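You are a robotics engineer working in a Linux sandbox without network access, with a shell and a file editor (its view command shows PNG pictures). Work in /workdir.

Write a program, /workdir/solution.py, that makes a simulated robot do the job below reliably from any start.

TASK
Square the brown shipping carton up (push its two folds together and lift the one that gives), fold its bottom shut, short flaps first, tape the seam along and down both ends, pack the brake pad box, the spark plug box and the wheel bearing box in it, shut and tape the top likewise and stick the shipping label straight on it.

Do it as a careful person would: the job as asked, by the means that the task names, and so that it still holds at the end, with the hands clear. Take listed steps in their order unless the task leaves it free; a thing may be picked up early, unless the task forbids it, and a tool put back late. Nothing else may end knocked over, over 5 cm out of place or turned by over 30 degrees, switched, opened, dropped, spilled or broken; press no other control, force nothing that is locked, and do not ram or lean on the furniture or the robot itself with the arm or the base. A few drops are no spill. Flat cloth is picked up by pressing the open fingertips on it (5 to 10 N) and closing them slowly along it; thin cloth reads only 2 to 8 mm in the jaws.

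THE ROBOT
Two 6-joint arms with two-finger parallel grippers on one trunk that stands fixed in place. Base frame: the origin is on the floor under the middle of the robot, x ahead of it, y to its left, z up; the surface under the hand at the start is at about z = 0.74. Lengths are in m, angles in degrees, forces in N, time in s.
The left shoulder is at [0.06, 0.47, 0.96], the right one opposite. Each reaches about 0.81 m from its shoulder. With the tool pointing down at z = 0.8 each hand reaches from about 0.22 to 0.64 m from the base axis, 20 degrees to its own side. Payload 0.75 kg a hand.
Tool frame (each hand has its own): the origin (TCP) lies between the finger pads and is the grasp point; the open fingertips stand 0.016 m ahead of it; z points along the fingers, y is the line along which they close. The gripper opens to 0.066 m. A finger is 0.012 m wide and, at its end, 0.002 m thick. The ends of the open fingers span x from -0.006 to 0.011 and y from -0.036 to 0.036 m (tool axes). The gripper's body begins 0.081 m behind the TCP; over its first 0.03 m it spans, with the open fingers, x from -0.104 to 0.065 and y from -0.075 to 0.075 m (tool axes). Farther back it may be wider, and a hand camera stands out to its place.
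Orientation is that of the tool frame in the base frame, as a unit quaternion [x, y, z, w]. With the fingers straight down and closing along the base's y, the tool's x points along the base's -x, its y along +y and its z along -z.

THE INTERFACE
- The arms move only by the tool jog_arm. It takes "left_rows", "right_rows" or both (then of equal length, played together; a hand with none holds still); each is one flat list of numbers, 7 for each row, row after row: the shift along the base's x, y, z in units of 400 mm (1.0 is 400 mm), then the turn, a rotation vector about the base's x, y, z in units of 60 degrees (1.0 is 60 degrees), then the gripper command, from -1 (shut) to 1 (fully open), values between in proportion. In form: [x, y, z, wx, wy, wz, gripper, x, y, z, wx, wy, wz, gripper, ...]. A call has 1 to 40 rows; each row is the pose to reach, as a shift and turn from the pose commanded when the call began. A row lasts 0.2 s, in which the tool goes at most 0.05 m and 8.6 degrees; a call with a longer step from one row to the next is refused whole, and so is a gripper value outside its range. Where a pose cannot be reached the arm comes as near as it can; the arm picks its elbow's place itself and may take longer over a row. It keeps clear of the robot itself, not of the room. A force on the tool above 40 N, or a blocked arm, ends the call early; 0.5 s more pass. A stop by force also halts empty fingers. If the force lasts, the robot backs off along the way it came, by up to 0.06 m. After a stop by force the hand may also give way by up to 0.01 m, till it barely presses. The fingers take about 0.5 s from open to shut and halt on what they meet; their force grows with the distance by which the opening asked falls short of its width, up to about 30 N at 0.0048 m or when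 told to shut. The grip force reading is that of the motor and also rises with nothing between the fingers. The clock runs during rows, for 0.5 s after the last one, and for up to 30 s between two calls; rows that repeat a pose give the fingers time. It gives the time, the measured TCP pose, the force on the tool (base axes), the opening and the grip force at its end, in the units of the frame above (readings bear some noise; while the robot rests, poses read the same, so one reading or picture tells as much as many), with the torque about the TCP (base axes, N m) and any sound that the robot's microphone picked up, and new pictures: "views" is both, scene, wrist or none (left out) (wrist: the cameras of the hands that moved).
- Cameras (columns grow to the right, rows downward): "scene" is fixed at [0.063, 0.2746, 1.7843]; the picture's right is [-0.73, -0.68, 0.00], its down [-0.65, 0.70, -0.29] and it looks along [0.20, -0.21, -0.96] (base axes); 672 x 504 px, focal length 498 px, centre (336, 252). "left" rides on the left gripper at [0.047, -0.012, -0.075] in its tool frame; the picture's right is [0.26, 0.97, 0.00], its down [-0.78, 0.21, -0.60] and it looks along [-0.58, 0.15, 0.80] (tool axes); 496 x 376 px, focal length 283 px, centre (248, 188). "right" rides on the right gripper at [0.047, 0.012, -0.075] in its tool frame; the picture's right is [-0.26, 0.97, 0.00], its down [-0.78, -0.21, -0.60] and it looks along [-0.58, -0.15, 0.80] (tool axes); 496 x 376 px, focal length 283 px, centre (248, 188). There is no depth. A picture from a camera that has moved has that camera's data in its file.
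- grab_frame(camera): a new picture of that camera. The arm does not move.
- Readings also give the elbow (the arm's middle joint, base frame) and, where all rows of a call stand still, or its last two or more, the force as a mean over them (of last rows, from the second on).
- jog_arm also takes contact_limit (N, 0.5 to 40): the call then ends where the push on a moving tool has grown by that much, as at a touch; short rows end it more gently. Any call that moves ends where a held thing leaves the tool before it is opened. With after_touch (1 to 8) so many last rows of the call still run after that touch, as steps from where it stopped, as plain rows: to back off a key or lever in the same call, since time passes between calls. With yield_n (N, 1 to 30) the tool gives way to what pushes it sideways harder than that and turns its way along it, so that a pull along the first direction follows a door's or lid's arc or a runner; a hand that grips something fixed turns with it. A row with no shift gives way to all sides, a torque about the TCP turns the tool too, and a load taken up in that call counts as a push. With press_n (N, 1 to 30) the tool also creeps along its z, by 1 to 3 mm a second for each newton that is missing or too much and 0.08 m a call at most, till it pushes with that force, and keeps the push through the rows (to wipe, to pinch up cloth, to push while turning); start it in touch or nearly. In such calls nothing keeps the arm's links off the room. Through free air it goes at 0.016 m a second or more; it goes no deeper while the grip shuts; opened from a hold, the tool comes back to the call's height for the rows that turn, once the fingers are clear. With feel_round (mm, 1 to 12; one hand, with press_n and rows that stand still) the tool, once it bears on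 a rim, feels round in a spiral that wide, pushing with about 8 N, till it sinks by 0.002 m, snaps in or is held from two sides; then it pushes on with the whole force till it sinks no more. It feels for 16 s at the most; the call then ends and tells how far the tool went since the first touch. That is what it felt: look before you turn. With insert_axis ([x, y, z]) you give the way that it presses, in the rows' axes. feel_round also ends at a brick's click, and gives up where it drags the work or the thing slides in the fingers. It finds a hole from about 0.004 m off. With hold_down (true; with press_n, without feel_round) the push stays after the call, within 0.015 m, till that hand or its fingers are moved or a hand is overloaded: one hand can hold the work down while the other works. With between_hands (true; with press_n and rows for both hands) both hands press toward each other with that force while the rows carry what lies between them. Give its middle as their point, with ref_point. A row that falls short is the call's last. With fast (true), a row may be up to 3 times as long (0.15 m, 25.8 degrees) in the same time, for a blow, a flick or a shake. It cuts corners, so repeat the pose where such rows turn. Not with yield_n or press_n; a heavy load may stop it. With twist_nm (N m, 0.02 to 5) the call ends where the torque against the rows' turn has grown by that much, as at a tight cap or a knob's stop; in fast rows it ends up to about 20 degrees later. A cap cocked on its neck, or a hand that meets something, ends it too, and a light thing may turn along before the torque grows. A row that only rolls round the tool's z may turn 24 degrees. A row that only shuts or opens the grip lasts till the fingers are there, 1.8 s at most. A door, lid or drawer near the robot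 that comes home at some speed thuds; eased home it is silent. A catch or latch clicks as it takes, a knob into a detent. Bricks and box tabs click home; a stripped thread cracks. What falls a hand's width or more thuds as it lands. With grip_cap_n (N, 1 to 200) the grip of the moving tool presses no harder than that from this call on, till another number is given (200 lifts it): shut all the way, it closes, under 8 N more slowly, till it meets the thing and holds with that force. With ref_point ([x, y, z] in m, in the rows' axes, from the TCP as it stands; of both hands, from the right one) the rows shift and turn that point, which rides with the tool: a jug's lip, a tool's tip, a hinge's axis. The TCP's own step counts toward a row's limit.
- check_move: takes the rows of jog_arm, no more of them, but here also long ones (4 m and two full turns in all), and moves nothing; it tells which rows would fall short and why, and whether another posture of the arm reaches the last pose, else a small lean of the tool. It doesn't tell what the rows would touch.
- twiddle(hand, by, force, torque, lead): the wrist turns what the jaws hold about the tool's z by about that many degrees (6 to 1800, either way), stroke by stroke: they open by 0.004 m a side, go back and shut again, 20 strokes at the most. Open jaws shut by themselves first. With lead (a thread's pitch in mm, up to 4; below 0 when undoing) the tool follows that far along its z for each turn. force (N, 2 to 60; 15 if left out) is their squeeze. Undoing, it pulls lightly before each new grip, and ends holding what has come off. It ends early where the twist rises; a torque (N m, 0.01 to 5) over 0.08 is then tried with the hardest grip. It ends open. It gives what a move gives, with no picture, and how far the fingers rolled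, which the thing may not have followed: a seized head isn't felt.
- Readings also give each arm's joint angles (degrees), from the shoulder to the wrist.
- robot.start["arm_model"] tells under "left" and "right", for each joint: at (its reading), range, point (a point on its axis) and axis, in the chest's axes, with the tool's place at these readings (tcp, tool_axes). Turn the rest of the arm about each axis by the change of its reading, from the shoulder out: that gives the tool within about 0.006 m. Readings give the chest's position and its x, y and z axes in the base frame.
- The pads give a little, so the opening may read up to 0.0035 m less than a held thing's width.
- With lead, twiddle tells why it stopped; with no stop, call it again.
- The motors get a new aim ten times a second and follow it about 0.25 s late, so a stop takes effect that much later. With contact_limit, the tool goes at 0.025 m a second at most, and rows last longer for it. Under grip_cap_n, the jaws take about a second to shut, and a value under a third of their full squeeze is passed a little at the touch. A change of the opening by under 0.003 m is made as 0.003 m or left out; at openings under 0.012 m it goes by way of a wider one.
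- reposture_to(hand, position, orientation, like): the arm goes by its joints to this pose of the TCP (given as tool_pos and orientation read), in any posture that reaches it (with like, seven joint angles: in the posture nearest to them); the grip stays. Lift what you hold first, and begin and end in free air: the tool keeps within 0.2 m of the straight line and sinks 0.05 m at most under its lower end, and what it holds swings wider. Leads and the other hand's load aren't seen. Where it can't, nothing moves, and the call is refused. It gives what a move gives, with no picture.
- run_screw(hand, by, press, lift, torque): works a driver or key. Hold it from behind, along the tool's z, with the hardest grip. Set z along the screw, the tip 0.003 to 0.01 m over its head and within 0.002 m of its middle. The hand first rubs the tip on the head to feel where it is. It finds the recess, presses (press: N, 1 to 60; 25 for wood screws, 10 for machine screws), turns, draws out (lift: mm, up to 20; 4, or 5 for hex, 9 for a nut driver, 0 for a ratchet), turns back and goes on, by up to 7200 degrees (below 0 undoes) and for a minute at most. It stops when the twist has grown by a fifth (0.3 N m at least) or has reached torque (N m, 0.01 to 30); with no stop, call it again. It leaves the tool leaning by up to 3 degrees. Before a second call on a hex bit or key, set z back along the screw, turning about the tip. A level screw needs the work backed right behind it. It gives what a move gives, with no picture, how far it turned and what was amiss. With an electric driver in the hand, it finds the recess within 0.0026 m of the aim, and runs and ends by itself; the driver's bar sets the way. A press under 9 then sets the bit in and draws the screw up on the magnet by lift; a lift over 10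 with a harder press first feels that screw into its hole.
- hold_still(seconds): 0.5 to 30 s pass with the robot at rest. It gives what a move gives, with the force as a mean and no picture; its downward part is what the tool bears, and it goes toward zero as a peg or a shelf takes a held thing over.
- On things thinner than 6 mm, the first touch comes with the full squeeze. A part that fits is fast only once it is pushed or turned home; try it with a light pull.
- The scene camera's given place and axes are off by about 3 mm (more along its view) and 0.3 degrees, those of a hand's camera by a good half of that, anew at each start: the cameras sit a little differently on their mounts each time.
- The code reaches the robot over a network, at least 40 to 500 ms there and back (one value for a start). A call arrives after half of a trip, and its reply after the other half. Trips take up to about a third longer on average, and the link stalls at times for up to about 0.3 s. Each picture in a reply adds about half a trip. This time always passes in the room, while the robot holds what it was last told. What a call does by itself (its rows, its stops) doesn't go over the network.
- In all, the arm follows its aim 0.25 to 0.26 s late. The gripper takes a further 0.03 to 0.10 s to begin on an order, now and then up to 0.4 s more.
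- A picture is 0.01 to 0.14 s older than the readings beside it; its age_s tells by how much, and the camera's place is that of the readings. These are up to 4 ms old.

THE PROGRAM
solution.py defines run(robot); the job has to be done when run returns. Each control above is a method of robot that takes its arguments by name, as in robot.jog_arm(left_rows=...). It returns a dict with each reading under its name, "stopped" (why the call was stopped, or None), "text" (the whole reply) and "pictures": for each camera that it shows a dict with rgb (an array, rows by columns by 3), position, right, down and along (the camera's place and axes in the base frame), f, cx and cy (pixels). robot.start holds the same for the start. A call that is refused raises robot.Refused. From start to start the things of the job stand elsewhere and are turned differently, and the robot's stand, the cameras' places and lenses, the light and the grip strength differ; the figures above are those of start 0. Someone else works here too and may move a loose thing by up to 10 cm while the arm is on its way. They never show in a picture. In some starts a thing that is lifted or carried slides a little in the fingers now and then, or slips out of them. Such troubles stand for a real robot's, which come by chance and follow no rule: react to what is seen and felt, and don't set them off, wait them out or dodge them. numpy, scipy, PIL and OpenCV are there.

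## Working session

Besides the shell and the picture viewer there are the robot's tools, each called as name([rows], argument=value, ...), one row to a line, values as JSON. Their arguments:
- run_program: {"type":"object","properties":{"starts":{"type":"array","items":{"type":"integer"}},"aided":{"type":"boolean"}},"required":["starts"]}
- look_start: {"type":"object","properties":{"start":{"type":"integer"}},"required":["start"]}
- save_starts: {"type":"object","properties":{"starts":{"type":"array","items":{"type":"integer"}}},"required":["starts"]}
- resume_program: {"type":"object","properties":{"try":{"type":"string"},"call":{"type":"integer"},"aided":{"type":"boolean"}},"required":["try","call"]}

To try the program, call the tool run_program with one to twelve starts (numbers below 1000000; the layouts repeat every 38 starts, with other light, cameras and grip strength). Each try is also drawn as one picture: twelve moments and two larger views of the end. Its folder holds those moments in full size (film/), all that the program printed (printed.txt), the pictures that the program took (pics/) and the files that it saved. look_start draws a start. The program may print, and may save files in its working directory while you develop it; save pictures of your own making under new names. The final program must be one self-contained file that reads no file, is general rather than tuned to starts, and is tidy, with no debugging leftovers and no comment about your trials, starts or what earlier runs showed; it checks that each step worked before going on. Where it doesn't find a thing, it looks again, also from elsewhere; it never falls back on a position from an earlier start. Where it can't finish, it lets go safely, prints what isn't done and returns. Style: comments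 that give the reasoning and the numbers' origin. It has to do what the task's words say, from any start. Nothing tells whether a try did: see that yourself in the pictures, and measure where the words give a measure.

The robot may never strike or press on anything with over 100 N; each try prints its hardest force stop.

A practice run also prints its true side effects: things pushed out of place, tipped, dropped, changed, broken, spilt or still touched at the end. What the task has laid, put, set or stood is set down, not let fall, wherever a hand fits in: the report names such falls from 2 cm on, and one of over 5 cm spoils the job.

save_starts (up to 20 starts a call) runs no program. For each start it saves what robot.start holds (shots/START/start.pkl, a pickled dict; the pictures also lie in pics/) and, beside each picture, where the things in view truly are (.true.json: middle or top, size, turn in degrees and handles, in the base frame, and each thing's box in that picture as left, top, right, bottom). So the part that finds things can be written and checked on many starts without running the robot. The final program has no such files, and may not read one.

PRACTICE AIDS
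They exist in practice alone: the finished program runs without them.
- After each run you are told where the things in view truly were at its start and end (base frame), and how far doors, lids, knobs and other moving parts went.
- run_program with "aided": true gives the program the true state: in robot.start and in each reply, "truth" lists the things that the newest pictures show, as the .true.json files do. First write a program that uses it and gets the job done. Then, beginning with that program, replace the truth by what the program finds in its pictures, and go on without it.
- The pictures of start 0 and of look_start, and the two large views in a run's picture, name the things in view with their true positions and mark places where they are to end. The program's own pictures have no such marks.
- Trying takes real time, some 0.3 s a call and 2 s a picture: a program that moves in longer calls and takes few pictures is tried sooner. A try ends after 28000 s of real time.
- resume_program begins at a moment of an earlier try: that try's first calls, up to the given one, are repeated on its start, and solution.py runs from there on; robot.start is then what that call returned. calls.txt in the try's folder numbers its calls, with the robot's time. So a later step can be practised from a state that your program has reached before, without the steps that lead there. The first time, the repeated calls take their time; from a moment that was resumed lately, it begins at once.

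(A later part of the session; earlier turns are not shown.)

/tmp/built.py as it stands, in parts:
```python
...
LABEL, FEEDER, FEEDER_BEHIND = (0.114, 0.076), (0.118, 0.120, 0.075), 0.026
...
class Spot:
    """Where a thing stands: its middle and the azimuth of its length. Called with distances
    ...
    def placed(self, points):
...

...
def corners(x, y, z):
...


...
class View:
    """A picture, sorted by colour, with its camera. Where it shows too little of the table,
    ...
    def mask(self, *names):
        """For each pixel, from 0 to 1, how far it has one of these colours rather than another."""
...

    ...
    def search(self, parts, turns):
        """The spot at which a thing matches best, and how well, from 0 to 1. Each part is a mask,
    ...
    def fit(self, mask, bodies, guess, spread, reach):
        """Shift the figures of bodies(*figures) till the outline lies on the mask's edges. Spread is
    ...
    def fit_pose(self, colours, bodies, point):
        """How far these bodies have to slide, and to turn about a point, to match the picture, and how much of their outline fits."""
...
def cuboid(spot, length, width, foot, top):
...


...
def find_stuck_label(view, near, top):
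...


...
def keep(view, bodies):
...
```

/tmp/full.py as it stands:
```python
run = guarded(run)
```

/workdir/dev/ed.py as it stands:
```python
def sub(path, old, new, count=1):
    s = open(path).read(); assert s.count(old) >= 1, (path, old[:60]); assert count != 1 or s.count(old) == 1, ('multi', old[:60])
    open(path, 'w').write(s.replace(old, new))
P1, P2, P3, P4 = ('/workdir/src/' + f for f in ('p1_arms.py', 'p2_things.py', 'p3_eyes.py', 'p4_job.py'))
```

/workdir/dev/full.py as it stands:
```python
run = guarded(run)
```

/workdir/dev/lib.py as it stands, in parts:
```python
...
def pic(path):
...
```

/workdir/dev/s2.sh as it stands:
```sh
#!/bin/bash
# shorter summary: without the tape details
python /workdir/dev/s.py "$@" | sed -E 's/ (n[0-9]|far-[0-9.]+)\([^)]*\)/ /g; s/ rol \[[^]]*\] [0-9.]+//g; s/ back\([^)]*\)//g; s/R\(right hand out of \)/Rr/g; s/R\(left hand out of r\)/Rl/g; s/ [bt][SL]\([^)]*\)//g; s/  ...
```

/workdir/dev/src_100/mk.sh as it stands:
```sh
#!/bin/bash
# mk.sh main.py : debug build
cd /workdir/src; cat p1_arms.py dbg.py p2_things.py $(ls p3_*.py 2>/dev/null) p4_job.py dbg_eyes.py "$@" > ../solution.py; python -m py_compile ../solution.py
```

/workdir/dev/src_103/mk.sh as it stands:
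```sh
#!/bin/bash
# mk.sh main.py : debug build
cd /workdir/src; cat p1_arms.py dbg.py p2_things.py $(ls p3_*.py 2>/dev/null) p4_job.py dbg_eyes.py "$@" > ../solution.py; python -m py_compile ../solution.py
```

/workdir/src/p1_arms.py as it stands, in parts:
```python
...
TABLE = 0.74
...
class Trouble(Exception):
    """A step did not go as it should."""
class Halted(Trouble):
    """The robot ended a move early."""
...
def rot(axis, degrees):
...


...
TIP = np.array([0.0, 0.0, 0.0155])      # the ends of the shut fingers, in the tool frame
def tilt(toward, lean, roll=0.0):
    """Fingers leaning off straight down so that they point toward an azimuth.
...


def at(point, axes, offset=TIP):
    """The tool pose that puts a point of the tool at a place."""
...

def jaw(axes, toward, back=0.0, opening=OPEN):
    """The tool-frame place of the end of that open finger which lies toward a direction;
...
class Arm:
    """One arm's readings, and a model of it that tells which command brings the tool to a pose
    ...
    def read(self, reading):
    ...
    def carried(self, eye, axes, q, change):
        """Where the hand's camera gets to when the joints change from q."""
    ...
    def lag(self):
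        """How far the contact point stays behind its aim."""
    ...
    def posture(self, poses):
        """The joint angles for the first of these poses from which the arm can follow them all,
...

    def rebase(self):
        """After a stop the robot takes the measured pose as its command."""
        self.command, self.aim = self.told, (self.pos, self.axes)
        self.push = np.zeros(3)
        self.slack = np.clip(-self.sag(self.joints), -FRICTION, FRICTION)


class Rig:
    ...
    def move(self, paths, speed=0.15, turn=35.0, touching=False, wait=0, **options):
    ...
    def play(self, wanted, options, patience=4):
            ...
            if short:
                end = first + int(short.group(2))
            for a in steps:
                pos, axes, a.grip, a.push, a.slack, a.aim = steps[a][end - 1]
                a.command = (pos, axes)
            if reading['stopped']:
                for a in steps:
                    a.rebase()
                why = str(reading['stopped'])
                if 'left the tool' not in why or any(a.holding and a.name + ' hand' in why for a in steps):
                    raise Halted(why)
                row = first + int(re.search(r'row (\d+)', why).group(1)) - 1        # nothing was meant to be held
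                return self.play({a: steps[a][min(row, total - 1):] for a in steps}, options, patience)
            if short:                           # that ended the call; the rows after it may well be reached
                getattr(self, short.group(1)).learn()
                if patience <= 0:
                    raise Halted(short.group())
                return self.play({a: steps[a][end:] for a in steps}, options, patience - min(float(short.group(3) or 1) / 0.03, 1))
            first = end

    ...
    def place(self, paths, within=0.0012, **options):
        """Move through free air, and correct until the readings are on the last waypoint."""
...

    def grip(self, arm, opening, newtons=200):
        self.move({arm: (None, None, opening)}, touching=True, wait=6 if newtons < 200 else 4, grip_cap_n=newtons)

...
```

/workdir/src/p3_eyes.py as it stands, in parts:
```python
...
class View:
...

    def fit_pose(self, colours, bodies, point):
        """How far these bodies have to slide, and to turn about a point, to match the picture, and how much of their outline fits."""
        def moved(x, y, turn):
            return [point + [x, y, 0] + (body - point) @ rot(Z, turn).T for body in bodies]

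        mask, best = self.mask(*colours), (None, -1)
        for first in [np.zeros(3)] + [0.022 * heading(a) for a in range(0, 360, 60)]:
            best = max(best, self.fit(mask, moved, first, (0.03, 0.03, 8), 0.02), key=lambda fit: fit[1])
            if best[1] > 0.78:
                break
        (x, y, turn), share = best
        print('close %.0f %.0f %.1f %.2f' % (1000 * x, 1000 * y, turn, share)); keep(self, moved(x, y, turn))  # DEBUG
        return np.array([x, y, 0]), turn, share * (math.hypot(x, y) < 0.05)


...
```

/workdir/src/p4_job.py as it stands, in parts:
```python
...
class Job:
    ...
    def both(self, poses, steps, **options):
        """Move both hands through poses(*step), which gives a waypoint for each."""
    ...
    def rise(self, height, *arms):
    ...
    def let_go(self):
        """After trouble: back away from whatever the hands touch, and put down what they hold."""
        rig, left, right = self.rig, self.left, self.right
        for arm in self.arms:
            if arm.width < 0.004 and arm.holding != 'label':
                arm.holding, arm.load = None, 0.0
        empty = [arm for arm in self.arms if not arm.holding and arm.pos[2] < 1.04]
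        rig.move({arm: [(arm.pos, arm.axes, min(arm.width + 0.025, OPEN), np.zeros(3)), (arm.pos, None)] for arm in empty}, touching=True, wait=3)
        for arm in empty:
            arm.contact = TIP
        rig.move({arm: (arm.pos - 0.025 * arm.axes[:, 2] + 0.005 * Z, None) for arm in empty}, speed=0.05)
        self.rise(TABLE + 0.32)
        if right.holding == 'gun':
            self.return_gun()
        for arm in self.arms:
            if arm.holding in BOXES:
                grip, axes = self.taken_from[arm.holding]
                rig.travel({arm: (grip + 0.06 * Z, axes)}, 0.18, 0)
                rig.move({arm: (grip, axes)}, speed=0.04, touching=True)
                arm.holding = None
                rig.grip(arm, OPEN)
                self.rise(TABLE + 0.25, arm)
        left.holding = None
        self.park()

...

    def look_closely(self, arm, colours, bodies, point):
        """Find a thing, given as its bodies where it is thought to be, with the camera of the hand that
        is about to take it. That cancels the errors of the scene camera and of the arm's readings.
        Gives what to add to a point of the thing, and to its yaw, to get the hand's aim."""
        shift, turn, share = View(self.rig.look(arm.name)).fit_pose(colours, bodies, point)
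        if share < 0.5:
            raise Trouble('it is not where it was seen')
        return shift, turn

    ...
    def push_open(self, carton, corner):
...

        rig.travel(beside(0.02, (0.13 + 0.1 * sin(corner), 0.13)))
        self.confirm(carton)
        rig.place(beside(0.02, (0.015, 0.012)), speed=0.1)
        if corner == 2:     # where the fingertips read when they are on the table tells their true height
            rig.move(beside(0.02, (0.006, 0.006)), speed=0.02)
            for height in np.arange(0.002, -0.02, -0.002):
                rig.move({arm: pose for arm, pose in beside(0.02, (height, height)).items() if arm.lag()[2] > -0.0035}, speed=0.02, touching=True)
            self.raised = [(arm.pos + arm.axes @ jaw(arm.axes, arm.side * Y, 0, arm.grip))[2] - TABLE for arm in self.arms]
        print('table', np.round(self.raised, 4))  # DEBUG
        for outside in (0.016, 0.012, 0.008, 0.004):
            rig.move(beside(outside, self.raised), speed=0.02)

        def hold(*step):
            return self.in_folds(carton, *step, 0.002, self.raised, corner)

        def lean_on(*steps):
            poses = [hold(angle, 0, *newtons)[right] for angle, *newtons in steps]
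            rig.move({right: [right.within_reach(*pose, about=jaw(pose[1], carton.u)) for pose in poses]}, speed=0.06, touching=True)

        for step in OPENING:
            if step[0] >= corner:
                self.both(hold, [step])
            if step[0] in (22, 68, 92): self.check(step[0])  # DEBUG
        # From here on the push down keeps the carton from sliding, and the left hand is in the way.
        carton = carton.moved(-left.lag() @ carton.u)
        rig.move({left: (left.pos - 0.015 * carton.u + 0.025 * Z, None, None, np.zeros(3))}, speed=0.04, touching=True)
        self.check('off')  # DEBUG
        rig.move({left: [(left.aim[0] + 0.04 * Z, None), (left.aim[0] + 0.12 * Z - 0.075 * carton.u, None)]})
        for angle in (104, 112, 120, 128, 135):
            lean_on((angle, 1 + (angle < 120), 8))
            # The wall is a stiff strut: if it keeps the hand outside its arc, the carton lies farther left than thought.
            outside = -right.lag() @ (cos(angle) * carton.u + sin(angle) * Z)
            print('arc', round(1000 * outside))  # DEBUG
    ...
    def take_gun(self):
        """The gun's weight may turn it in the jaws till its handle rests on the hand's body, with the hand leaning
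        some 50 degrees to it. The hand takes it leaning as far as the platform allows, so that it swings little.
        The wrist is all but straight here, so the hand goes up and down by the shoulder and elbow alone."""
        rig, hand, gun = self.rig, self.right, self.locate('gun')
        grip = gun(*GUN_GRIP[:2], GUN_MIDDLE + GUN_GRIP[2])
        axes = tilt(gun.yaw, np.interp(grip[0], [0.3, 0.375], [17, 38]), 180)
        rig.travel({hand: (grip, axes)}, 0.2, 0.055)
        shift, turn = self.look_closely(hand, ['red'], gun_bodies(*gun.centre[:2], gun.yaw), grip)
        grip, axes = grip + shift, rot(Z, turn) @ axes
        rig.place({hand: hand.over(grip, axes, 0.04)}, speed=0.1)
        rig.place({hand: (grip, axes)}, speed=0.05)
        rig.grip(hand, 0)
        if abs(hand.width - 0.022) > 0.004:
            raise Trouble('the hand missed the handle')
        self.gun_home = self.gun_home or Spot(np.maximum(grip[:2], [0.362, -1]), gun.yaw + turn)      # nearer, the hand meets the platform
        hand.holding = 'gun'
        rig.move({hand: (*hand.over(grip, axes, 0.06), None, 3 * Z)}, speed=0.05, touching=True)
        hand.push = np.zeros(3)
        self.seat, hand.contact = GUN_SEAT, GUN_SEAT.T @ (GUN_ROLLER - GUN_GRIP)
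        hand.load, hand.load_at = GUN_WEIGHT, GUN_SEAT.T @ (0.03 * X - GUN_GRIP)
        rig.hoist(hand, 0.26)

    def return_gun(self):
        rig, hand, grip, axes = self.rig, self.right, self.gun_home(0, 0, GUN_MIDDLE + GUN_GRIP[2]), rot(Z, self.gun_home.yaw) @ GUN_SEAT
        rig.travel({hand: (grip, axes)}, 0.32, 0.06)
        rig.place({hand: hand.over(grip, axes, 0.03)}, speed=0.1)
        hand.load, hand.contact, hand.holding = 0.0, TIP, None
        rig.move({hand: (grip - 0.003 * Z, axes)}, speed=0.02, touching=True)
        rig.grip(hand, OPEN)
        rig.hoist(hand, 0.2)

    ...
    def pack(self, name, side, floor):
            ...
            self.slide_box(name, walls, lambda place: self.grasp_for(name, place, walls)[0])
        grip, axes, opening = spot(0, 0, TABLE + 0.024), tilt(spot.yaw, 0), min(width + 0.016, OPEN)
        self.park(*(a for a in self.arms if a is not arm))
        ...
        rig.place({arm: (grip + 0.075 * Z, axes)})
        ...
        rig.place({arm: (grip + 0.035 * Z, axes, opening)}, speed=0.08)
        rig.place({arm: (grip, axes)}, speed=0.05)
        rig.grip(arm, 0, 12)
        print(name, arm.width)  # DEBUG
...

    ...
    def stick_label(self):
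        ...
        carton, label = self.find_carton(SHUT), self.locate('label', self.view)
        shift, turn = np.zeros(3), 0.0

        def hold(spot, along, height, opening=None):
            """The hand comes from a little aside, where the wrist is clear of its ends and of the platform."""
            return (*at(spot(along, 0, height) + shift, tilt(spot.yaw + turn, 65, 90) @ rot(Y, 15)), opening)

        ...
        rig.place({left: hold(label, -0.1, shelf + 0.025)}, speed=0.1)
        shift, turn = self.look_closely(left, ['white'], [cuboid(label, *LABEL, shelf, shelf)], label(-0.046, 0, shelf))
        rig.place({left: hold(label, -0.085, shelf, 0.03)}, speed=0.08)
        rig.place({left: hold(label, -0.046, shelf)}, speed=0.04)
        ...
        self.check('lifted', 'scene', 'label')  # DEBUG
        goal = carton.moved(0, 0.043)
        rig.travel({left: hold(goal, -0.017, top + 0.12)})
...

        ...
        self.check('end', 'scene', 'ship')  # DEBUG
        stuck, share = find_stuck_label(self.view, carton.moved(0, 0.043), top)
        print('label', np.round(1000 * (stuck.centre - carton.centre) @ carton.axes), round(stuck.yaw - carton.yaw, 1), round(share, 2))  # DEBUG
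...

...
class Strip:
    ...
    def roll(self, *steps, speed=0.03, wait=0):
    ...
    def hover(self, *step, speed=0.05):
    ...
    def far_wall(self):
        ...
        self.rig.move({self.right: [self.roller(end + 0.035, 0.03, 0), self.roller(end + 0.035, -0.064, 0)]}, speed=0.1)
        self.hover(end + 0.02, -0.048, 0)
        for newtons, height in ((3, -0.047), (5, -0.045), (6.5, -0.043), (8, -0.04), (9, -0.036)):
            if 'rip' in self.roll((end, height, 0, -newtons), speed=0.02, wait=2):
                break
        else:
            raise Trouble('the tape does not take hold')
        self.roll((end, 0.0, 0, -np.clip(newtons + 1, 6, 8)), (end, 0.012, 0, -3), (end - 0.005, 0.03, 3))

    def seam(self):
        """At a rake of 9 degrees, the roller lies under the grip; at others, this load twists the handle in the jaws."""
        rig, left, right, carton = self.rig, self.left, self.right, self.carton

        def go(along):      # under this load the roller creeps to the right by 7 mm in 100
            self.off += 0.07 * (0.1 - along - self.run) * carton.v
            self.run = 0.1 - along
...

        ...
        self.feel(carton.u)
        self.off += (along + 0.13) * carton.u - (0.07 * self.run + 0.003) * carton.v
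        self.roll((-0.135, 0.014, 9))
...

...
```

```bash
cd /workdir; awk '/===== tape the top/,0' runs/105_start12/printed.txt | grep -E "^-- " | sed -n 1,9p | cut -c1-150; awk '/===== tape the top/,0' runs/105_start16/printed.txt | grep -E "^-- " | sed -n 1,8p | cut -c1-150; sed -n '/^goal/,/does not stay/p' runs/105_start26/printed.txt | head -24 | cut -c1-230
```

```text
-- sight | rol 124 2 40 | F 1 2 -7 | TRUE 124 -17 41 psi -0 hv 4 t85 box 1 0 w21.8  o 0 0 0
-- sight | rol 125 -1 40 | F 7 10 -3 | TRUE 123 1 40 psi -0 hv -2 t91 box 1 0 w21.8  o 0 0 0
-- 136 -47 0 -3 | rol 138 2 -54 | F 10 8 -5 | TRUE 138 -2 -55 psi 0 hv 2 t89  w21.8  o 0 0 -1
-- 136 -45 0 -5 | rol 133 2 -53 | F 6 1 -8 | TRUE 139 -1 -55 psi 2 hv 4 t89  w22.3 r o -1 0 0
-- 131 30 3 | rol 129 2 22 | F 7 9 -3 | TRUE 129 1 20 psi 3 hv 2 t90  w21.8 srr o 0 0 0
-- 102 30 9 | rol 101 3 24 | F 5 9 -5 | TRUE 101 1 22 psi 9 hv -14 t94  w21.8  o -1 0 0
-- 100 8 9 -1 9 | rol 98 8 11 | F 3 3 13 | TRUE 96 -1 10 psi 9 hv -13 t93  w21.9 r o 1 0 0
-- 80 8 9 -2 9 | rol 78 5 11 | F 4 4 9 | TRUE 76 -5 10 psi 9 hv -13 t92  w21.8 r o 0 0 0
-- 55 8 9 -2 9 | rol 49 8 10 | F 4 3 7 | TRUE 48 -4 10 psi 9 hv -10 t91  w21.8 r o 0 0 0
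-- sight | rol 125 0 39 | F -4 -3 -6 | TRUE 121 23 36 psi 1 hv -8 t97 box 8 -3 w21.8  o 0 0 0
-- sight | rol 125 -8 43 | F -6 -7 -6 | TRUE 122 -1 39 psi 1 hv -12 t93 box 8 -3 w21.8  o 0 0 0
-- 136 -47 0 -3 | rol 139 4 -43 | F 10 9 -4 | TRUE 138 2 -48 psi 2 hv 1 t90  w21.8  o 0 0 0
-- 136 -45 0 -5 | rol 133 4 -41 | F 7 3 -6 | TRUE 138 3 -47 psi 4 hv 2 t90  w22.1 r o 0 0 1
-- 131 30 3 | rol 134 6 35 | F 8 11 -1 | TRUE 131 3 30 psi 4 hv 2 t90  w21.8 rr o 0 0 0
-- 102 30 9 | rol 103 4 35 | F 5 10 -3 | TRUE 99 2 30 psi 9 hv -14 t94  w21.8  o 0 0 0
-- 100 8 9 -1 9 | rol 100 11 15 | F 2 4 10 | TRUE 96 0 9 psi 10 hv -8 t92  w21.8 r o 1 0 0
-- 80 8 9 -2 9 | rol 78 5 14 | F 5 5 6 | TRUE 74 -8 9 psi 10 hv -9 t90  w21.8 r o 0 0 0
goal (0.3614,0.1062,-90.2)
bared 0
SEE lying (0.3682,0.1121,-90.2) 0.99  corner 8.5 true None
bared 0
table [0.0031 0.0045]
-- 22   l lag [10 22 -5] F [-1  2  0] at [0.358 0.208 0.75 ] q [-25  29 123 -69  34  39]  r lag [ 16 -23  -5] F [ 0  0 -4] at [ 0.352 -0.117  0.826] q [ 44  23 105  22  41  27]
  t 161.8 ang 2.0 None yaw None tilt None {} 
-- 68   l lag [ 5 12 -4] F [-3  1  3] at [0.364 0.172 0.749] q [-30  31 119 -68  31  32]  r lag [ 9 -9  0] F [-4 -4  0] at [ 0.358 -0.083  0.916] q [47 19 91 15 57 39]
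  t 167.2 ang 2.0 None yaw None tilt None {} 
-- 92   l lag [ 3  7 -1] F [ 4 -3 -4] at [0.366 0.177 0.768] q [-25  30 123 -83  40  50]  r lag [ 9 -2 13] F [-4 -6 -1] at [ 0.359 -0.021  0.914] q [52 29 74 12 64 47]
  t 170.2 ang 2.0 None yaw None tilt None {} 
-- off   l lag [1 1 0] F [ 3 -1 -4] at [0.365 0.191 0.793] q [-23  25 124 -77  41  44]  r lag [ 9 -2 13] F [-4 -7 -1] at [ 0.359 -0.021  0.914] q [52 29 74 12 64 47]
  t 171.8 ang 2.0 None yaw None tilt None {} 
arc -16
arc -16
arc -18
arc -16
arc -16
-- deep   l lag [0 0 0] F [ 1  0 -3] at [0.367 0.268 0.915] q [-10   3 125 -54  58  24]  r lag [ 5  4 19] F [ -6 -10   0] at [0.363 0.081 0.859] q [58 55 39 10 74 56]
  t 179.0 ang 2.0 None yaw None tilt None {} 
-- back   l lag [0 0 0] F [-1 -1 -5] at [0.367 0.268 0.915] q [-10   3 125 -54  58  24]  r lag [-2  0  3] F [5 6 0] at [ 0.369 -0.076  0.92 ] q [47 22 86 14 60 41]
  t 203.6 ang 2.0 None yaw None tilt None {} 
SEE lying (0.3677,0.0477,-89.0) 0.97  corner 8.7 true None
Trying to square the carton up: the carton does not stay open.
```

```bash
cd /workdir; python - <<'E'
import re,glob
o=[]
for f in sorted(glob.glob('/workdir/runs/10[35]_start*/printed.txt')):
    L=[l for l in open(f) if re.match(r'-- (136 -\d+ 0|131 30 3)',l)]; s=f.split('/')[3][2:].replace('_start',':')
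    for l in L:
        r=re.search(r'rol \S+ \S+ (\S+)',l).group(1); t=re.search(r'TRUE \S+ \S+ (\S+)',l); h=re.search(r' w\S+ (\w*) o',l).group(1)
        s+=(f' {r}/{t.group(1) if t else "?"}{h}' if l[3:6]=='136' else f' >{h};')
    print(s)
E
grep -h "^table" runs/10[35]_start*/printed.txt | tr -d '[]' | awk '{printf "%.1f/%.1f ", $2*1000, $3*1000}'
```

```text
3:1 -56/-61 -56/-63 -55/-64 -51/-60 -49/-57 -47/-54 -46/-55 -40/-49r >r;
3:10 -49/-49 -48/-49r >rr;
3:11 -52/-52 -52/-54r >r; -45/-49r >rr;
3:15 -52/-51 -51/-52r >rr; -48/-48 -48/-48r >r;
3:19
3:2 -50/-50 -50/-52r >rr; -47/-49r >r;
3:20 -42/-49 -41/-49r >r;
3:24 -50/-51 -50/-53r >r; -42/-46r >rr;
3:3 -46/-48r >rr; -46/-47r >r;
3:5 -46/-51r >rr; -48/-52r >r;
3:8 -45/-53 -43/-52r >rr; -39/-49r >r;
3:9 -50/-52 -50/-53r >r; -40/-48r >r;
5:12 -49/-49 -46/-47r >rr; -54/-55 -53/-55r >srr;
5:16 -44/-48 -44/-50 -36/-42r >r; -43/-48 -41/-47r >rr;
5:17 -43/-47 -43/-49 -40/-47r >rr; -39/-44 -38/-44r >r;
5:18 -44/-48 -44/-50r >r; -43/-45 -41/-43r >rr;
5:19 -50/-51r >r; -47/-49r >rr;
5:21 -45/-47 -44/-49 -42/-47r >rr; -43/-46 -43/-48r >r;
5:22 -44/-47r >r; -45/-47r >r;
5:23 -44/-46 -43/-47r >rr; -43/-48 -40/-45r >r;
5:25 -43/-46r >r; -43/-47 -41/-47r >r;
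5:26 -51/-54 -51/-56r >rr; -44/-47r >r; -46/-51r >r;
5:27 -45/-46r >rr; -47/-47 -46/-47r >r;
5:28 -50/-50r >r; -43/-45r >rr;
2.6/0.4 2.2/-0.2 2.1/0.1 2.0/0.8 3.5/0.8 3.6/-0.2 1.6/-1.5 2.2/-1.6 3.4/1.1 0.8/0.9 1.8/1.4 2.4/-0.7 2.0/2.9 0.7/0.6 0.2/0.3 0.9/0.3 3.7/0.7 1.8/0.1 2.2/0.8 2.2/1.5 2.2/1.6 3.1/4.5 2.9/1.7 4.0/0.8 1.1/1.4 
```

```bash
cd /workdir; grep -h "^-- 22 " runs/10[35]_start*/printed.txt | python -c "
import sys,re
print([ (lambda m:(int(m[0].split()[1]),int(m[1].split()[1])))(re.findall(r'lag \[(.*?)\]',l)) for l in sys.stdin])"; grep -h -A1 "^-- down" runs/10[35]_start*/printed.txt | grep -o "\[('[bsw].*" | head -70 | sed -E "s/\[\('(.).*, ([0-9.]+)\], \S+, ([0-9]+)\).*/\1\2\/\3/" | tr '\n' ' '; grep -B3 -A3 BLOCKED runs/105_start18/printed.txt | cut -c1-250
```

```text
[(-1, 0), (0, -4), (-2, 0), (1, -1), (-1, 0), (1, -3), (1, 0), (3, -4), (1, -1), (0, -2), (1, 0), (3, -5), (1, -1), (1, -3), (0, 0), (0, -1), (-1, 0), (2, -1), (-2, -1), (-1, -1), (1, 0), (22, -23), (-1, -3), (-3, 1), (0, -4)]
b0.772/20 s0.766/20 w0.79/20 b0.772/21 s0.765/20 w0.788/21 b0.77/20 s0.765/15 w0.792/21 b0.77/20 s0.767/19 w0.795/21 b0.772/20 s0.765/18 w0.79/20 b0.773/20 s0.765/17 w0.793/21 b0.772/20 s0.765/18 w0.793/20 b0.773/20 s0.767/20 w0.794/21 b0.776/20 s0.766/19 w0.791/20 b0.771/20 s0.765/17 w0.789/20 b0.77/21 s0.772/19 w0.794/20 b0.77/20 s0.765/17 w0.79/20 b0.772/21 s0.766/19 w0.795/20 b0.771/20 s0.77/19 w0.792/20 b0.77/20 s0.77/18 w0.798/20 b0.772/21 s0.765/17 w0.79/19 b0.77/20 s0.764/15 w0.791/20 b0.77/20 s0.766/20 w0.79/20 b0.771/21 s0.767/19 w0.797/20 b0.77/20 s0.766/20 w0.791/20 b0.769/20 s0.766/20 w0.795/20 b0.771/20 s0.769/20 w0.789/20 close -1 1 2.7 1.00
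wheel bearing box 0.0536
bared 0
BLOCKED 0.859 [-0.0012 -0.0033 -0.0159]
-- down   l lag [0 0 0] F [-2 -3 -3] at [0.22  0.579 1.044] q [ 34 -31 119   0  93  -1]  r lag [-1 -2 -4] F [ -5 -10   3] at [0.37  0.058 0.789] q [58 49 65  6 46 74]
  t 861.9 ang 87.8 [0.326, -0.073, 0.792] yaw 161.0 tilt 90 {'back bot': 90, 'front bot': 90, 'left bot': 90, 'right bot': 90} [('wheel', [0.367, 0.054, 0.792], 71.0, 20)]
-- packed   l lag [0 0 0] F [-2 -3 -2] at [0.22  0.579 1.044] q [ 34 -31 119   0  93  -1]  r lag [0 0 0] F [-4 -7 -2] at [0.371 0.062 0.967] q [58 43 41  4 77 77]
```

```bash
cd /workdir
cat > /tmp/e.py <<'E'
exec(open('/workdir/dev/ed.py').read())
sub(P3, '''    def fit_pose(self, colours, bodies, point):
        """How far these bodies have to slide, and to turn about a point, to match the picture, and how much of their outline fits."""
        def moved(x, y, turn):
            return [point + [x, y, 0] + (body - point) @ rot(Z, turn).T for body in bodies]
''', '''    def fit_pose(self, colours, bodies, point, rise):
        """How far these bodies have to shift, and to turn about a point, to match the picture, and how much
        of their outline fits. Their height may be off by about rise."""
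        def moved(x, y, z, turn):
            return [point + [x, y, z] + (body - point) @ rot(Z, turn).T for body in bodies]
''')
sub(P3, "self.fit(mask, moved, first, (0.03, 0.03, 8), 0.02)", "self.fit(mask, moved, (*first, 0), (0.03, 0.03, rise, 8), 0.02)")
sub(P3, '''        (x, y, turn), share = best
        print('close %.0f %.0f %.1f %.2f' % (1000 * x, 1000 * y, turn, share)); keep(self, moved(x, y, turn))  # DEBUG
        return np.array([x, y, 0]), turn,''', '''        (x, y, z, turn), share = best
        print('close %.0f %.0f %.0f %.1f %.2f' % (1000 * x, 1000 * y, 1000 * z, turn, share)); keep(self, moved(x, y, z, turn))  # DEBUG
        return np.array([x, y, z]), turn,''')
sub(P4, "def look_closely(self, arm, colours, bodies, point):", "def look_closely(self, arm, colours, bodies, point, rise=0.0):")
sub(P4, ".fit_pose(colours, bodies, point)", ".fit_pose(colours, bodies, point, rise)")
sub(P4, '''        shift, turn = np.zeros(3), 0.0

        def hold(''', '''
        def hold(''')
sub(P4, "at(spot(along, 0, height) + shift, tilt(spot.yaw + turn, 65, 90)", "at(spot(along, 0, height), tilt(spot.yaw, 65, 90)")
sub(P4, '''        shift, turn = self.look_closely(left, ['white'], [cuboid(label, *LABEL, shelf, shelf)], label(-0.046, 0, shelf))
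''', '''        shift, turn = self.look_closely(left, ['white'], [cuboid(label, *LABEL, shelf, shelf)], label(0, 0, shelf), 0.003)
        label, shelf = Spot(label.centre + shift, label.yaw + turn), shelf + shift[2]
''')
sub(P4, "goal = carton.moved(0, 0.043)", "goal = carton.moved(0, 0.042)")
sub(P4, "find_stuck_label(self.view, carton.moved(0, 0.043), top)", "find_stuck_label(self.view, goal, top)")
sub(P1, '''                why = str(reading['stopped'])
                if 'left the tool' not in why or any(a.holding and a.name + ' hand' in why for a in steps):
                    raise Halted(why)
''', '''                why = str(reading['stopped'])
                if 'left the tool' not in why:
                    raise Halted(why)
                for a in steps:
                    if a.holding and a.name + ' hand' in why:
                        a.unload()
                        raise Halted(why)
''')
sub(P1, '''    def rebase(self):''', '''    def unload(self):
        self.holding, self.load, self.contact = None, 0.0, TIP

    def rebase(self):''')
sub(P1, '''    def grip(self, arm, opening, newtons=200):''', '''    def lower(self, arm, pose):
        """Slowly, and stopping at a touch, for someone may have moved a thing under the hand."""
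        self.move({arm: pose}, speed=0.025, contact_limit=22)
        self.place({arm: pose})

    def grip(self, arm, opening, newtons=200):''')
sub(P4, '''        rig.place({hand: (grip, axes)}, speed=0.05)
''', '''        rig.lower(hand, (grip, axes))
''')
sub(P4, '''        rig.place({arm: (grip, axes)}, speed=0.05)
''', '''        rig.lower(arm, (grip, axes))
''')
sub(P4, '''                arm.holding, arm.load = None, 0.0
''', '''                arm.unload()
''')
sub(P4, '''        for arm in empty:
            arm.contact = TIP
''', '')
sub(P4, "        hand.load, hand.contact, hand.holding = 0.0, TIP, None\n", "        hand.unload()\n")
sub(P4, "                rig.move({arm: (grip, axes)}, speed=0.04, touching=True)\n                arm.holding = None\n", "                arm.unload()\n                rig.lower(arm, (grip, axes))\n")
sub(P4, '''        def go(along):      # under this load the roller creeps to the right by 7 mm in 100
            self.off += 0.07 * (0.1''', '''        def go(along):      # under this load the roller creeps to the right by 4.5 mm in 100
            self.off += 0.045 * (0.1''')
sub(P4, "(0.07 * self.run + 0.003)", "(0.045 * self.run + 0.003)")
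sub(P4, '''        self.hover(end + 0.02, -0.048, 0)
        for newtons, height in ((3, -0.047), (5, -0.045), (6.5, -0.043), (8, -0.04), (9, -0.036)):
            if 'rip' in self.roll((end, height, 0, -newtons), speed=0.02, wait=2):
                break
        else:
            raise Trouble('the tape does not take hold')
        self.roll((end, 0.0, 0, -np.clip(newtons + 1, 6, 8)), (end, 0.012, 0, -3), (end - 0.005, 0.03, 3))
''', '''        self.hover(end + 0.02, -0.048, 0)
        self.roll((end + 0.018, -0.047, 0))
        self.off[2] += max(self.right.lag()[2], 0)
        for newtons, height in ((3, -0.047), (5, -0.045), (6.5, -0.043), (8, -0.04), (9, -0.036)):
            if 'rip' in self.roll((end, height, 0, -newtons), speed=0.02, wait=2):
                break
        else:
            raise Trouble('the tape does not take hold')
        if 'snap' in self.roll((end, 0.0, 0, -np.clip(newtons + 1, 6, 8)), (end, 0.012, 0, -3), (end - 0.005, 0.03, 3)):
            raise Trouble('the tape has torn off the far end')
''')
sub(P4, '''            self.raised = [(arm.pos + arm.axes @ jaw(arm.axes, arm.side * Y, 0, arm.grip))[2] - TABLE for arm in self.arms]
''', '''            self.raised = [(arm.pos + arm.axes @ jaw(arm.axes, arm.side * Y, 0, arm.grip))[2] - TABLE for arm in self.arms]
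            self.raised[1] -= np.clip(self.raised[1] / 2, 0, 0.003)     # too low, it still gets under its fold; too high, it misses
''')
sub(P4, '''                self.both(hold, [step])
''', '''                self.both(hold, [step])
            if (right.lag() - left.lag()) @ carton.u > 0.028:
                raise Trouble('the fingers have slipped off the folds')
''')
E
python /tmp/e.py; grep -n "def withdraw" -A12 src/p4_job.py; cat > /tmp/t5.py <<'E'
exec(open('/workdir/dev/lib.py').read())
for s in (12,16,17,18,19,21,22,23,25,26,27,28):
    d=f'/workdir/runs/105_start{s}'; txt=open(d+'/printed.txt').read(); t0=float(re.search(r'===== stick the label on (\S+)',txt).group(1))
    L=[l.split() for l in open(d+'/calls.txt') if 'grab_frame' in l]; P=sorted((p for p in glob.glob(d+'/pics/*.png') if '/000_' not in p),key=lambda p:int(p.split('/')[-1].split('_')[0]))
    p=[p for l,p in zip(L,P) if float(l[1])>t0 and 'left' in p][0]; pc=pic(p)
    x,y,yaw=map(float,re.findall(r'SEE label \((\S+)\)',txt.split('===== stick')[1])[0].split(',')); lab=Spot((x,y),yaw); shelf=0.815
    # camera as it should be after correction
    pos,ax=at(lab(-0.1,0,shelf+0.025),tilt(yaw,65,90)@rot(Y,15)); err=np.array(re.search(r'errors \[(.*?)\]',txt).group(1).split(),float)[:6]
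    a=Arm.__new__(Arm); a.side=1; a.shoulder=np.array([.06,.47,.96]); a.errors=err; q=a.posture([(pos,ax)])[0]
    eye,axes=a.carried(pc['position'],np.array([pc[k] for k in ('right','down','along')]),q-err,err); pc.update(position=eye,right=axes[0],down=axes[1],along=axes[2])
    print(s,end=' '); View(pc).fit_pose(['white'],[cuboid(lab,*LABEL,shelf,shelf)],lab(0,0,shelf),0.003)
E
python /tmp/t5.py
```

```text
828:    def withdraw(self):
829-        """From wherever the hands are. The carton is held till the gun is off it."""
830-        rig, left, right, carton = self.rig, self.left, self.right, self.carton
831-        along, _, height = (right.point() - self.off - carton(0, 0, self.top)) @ carton.axes
832-        back = 0.03 * np.sign(along) * (abs(along) > 0.11 and height < 0.01) * carton.u
833-        lift = max(0.05 - height, 0) * Z
834-        rig.move({right: [(right.pos, None, None, np.zeros(3)), (right.pos + back, None), (right.pos + back + lift, None)]}, speed=0.05, touching=True)
835-        rig.move({left: [(left.pos, None, None, np.zeros(3)), (left.pos + 0.08 * Z, None)]}, speed=0.06)
836-        self.job.park(left)
837-        rig.move({right: self.roller(max(along, -self.END), 0.1, 20)})
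838-
839-    def far_wall(self):
840-        """The gun must not move back, or it tears the tape off; coming from below takes up the joints' slack."""
12 close -14 1 4 0.9 0.90
16 close -9 2 1 0.1 0.94
17 close -9 -5 1 -0.0 0.94
18 close -14 2 6 1.0 0.86
19 close -8 -0 3 1.2 0.82
21 close -8 -1 5 1.0 0.90
22 close -9 4 -2 1.0 0.95
23 close -37 16 26 -1.6 0.71
25 close -9 -6 5 0.7 0.91
26 close -14 1 3 1.1 0.92
27 close -7 2 2 0.3 0.89
28 close -7 -1 -0 1.5 0.95
```

```bash
cd /workdir; cat > /tmp/e.py <<'E'
s=open('/tmp/t5.py').read()
s=s.replace("    print(s,end=' '); View(pc).fit_pose(['white'],[cuboid(lab,*LABEL,shelf,shelf)],lab(0,0,shelf),0.003)","""    v=View(pc)
    def bodies(a,b,t,z0,z1):
        return [lab.moved(a,b,t).placed(np.vstack([corners([-0.057],[-0.038,0.038],[shelf+z0]),corners([0.057],[-0.038,0.038],[shelf+z1])]))]
    f,sh=v.fit(v.mask('white'),bodies,np.zeros(5),np.array((0.03,0.03,8,0.003,0.006)),0.02); print(s,np.round(f*[1000,1000,1,1000,1000],1),round(sh,2)); keep(v,bodies(*f))""")
open('/tmp/t6.py','w').write(s+"""
ims=[cv2.resize(cv2.imread('fit%02d.jpg'%i)[10:210,170:330],None,fx=2,fy=2) for i in (1,2,7,8)]; cv2.imwrite('/tmp/m.png',np.hstack(ims))
""")
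E
python /tmp/e.py; python /tmp/t6.py; grep -h -A8 '"shipping label"' shots/0/pics/*scene.true.json | tr -d ' \n' | head -c 400
```

```text
12 [-8.1  1.6  0.4  1.1  3.5] 0.94
16 [-6.5 -2.  -0.1  0.3  1.5] 0.95
17 [-7.6 -0.4 -0.3 -0.1  1.5] 0.98
18 [-8.6  2.7  0.5  4.   6.8] 0.89
19 [-2.8  2.3  0.8  0.6  2.7] 0.87
21 [-1.3 -0.3  0.5  2.4  5.1] 0.95
22 [-7.4  4.   0.9 -3.  -2.3] 0.95
23 [ 1.2 10.2  1.4 13.4 20.2] 0.98
25 [-5.5  0.9  0.3  2.5  4.9] 0.94
26 [-10.1   1.    0.8   1.6   3.1] 0.95
27 [-4.4  1.7  0.1  1.   2.4] 0.92
28 [-5.2  3.2  1.5 -1.  -0.3] 0.95
{"time_s":0.0,"things":[{"name":"brakepadbox","centre":[0.339,0.373,0.755],"size":[0.082,0.052,0.03],"yaw":102.0,"tilt":0,"foot_top_z":[0.74,0.77],"box":[181,316,228,365]},{"name":"brownshippingcartoninside","top":[0.262,0.083,0.828],"size":[0.228,0.158],"yaw":-59.0},{"name":"sparkplugbox","centre":[0.229,0.303,0.752],"size":[0.088,0.044,0.024],"yaw":-72.0,"tilt":0,"foot_top_z":[0.74,0.764],"box":
```

View /tmp/m.png

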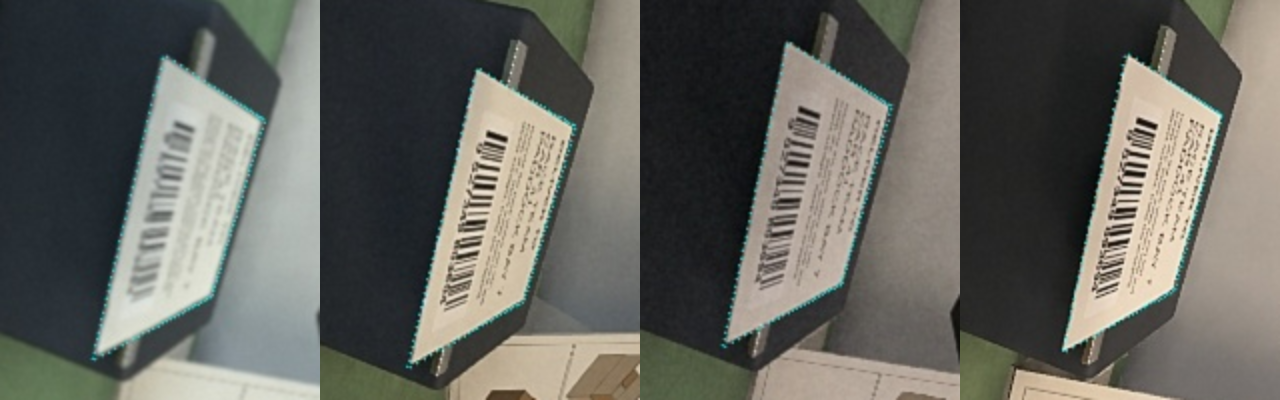

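```bash
cd /workdir; cat > /tmp/e.py <<'E'
exec(open('/workdir/dev/ed.py').read())
sub(P4, '''        label, shelf = Spot(label.centre + shift, label.yaw + turn), shelf + shift[2]
''', '''        # From this low, the bright label looks a little larger than it is, and so 7 mm nearer.
        label, shelf = Spot(label.centre + shift, label.yaw + turn).moved(0.007), shelf + shift[2]
''')
E
python /tmp/e.py; src/mk.sh /workdir/dev/full.py;  python dev/mock.py 30 2>&1 | tail -3 | cut -c1-300
```

```text
30 | 1209 | ['slide', 'cost 0.000', 'box bra[-43.  25.]'] | 02r:9@1.06 03r:9@1.06 05r:7@1.24 05l:6@1.03 09l:4@0.98 | 00he carton up/634 L near -0.006 brake@525 | 05e the bottom/849 R GUN -0.074@472 | 06 carton over/340 R plat 0.029@277 | 13tape the top/842 R GUN -0.074@477 | 14the label on/295 R car
```

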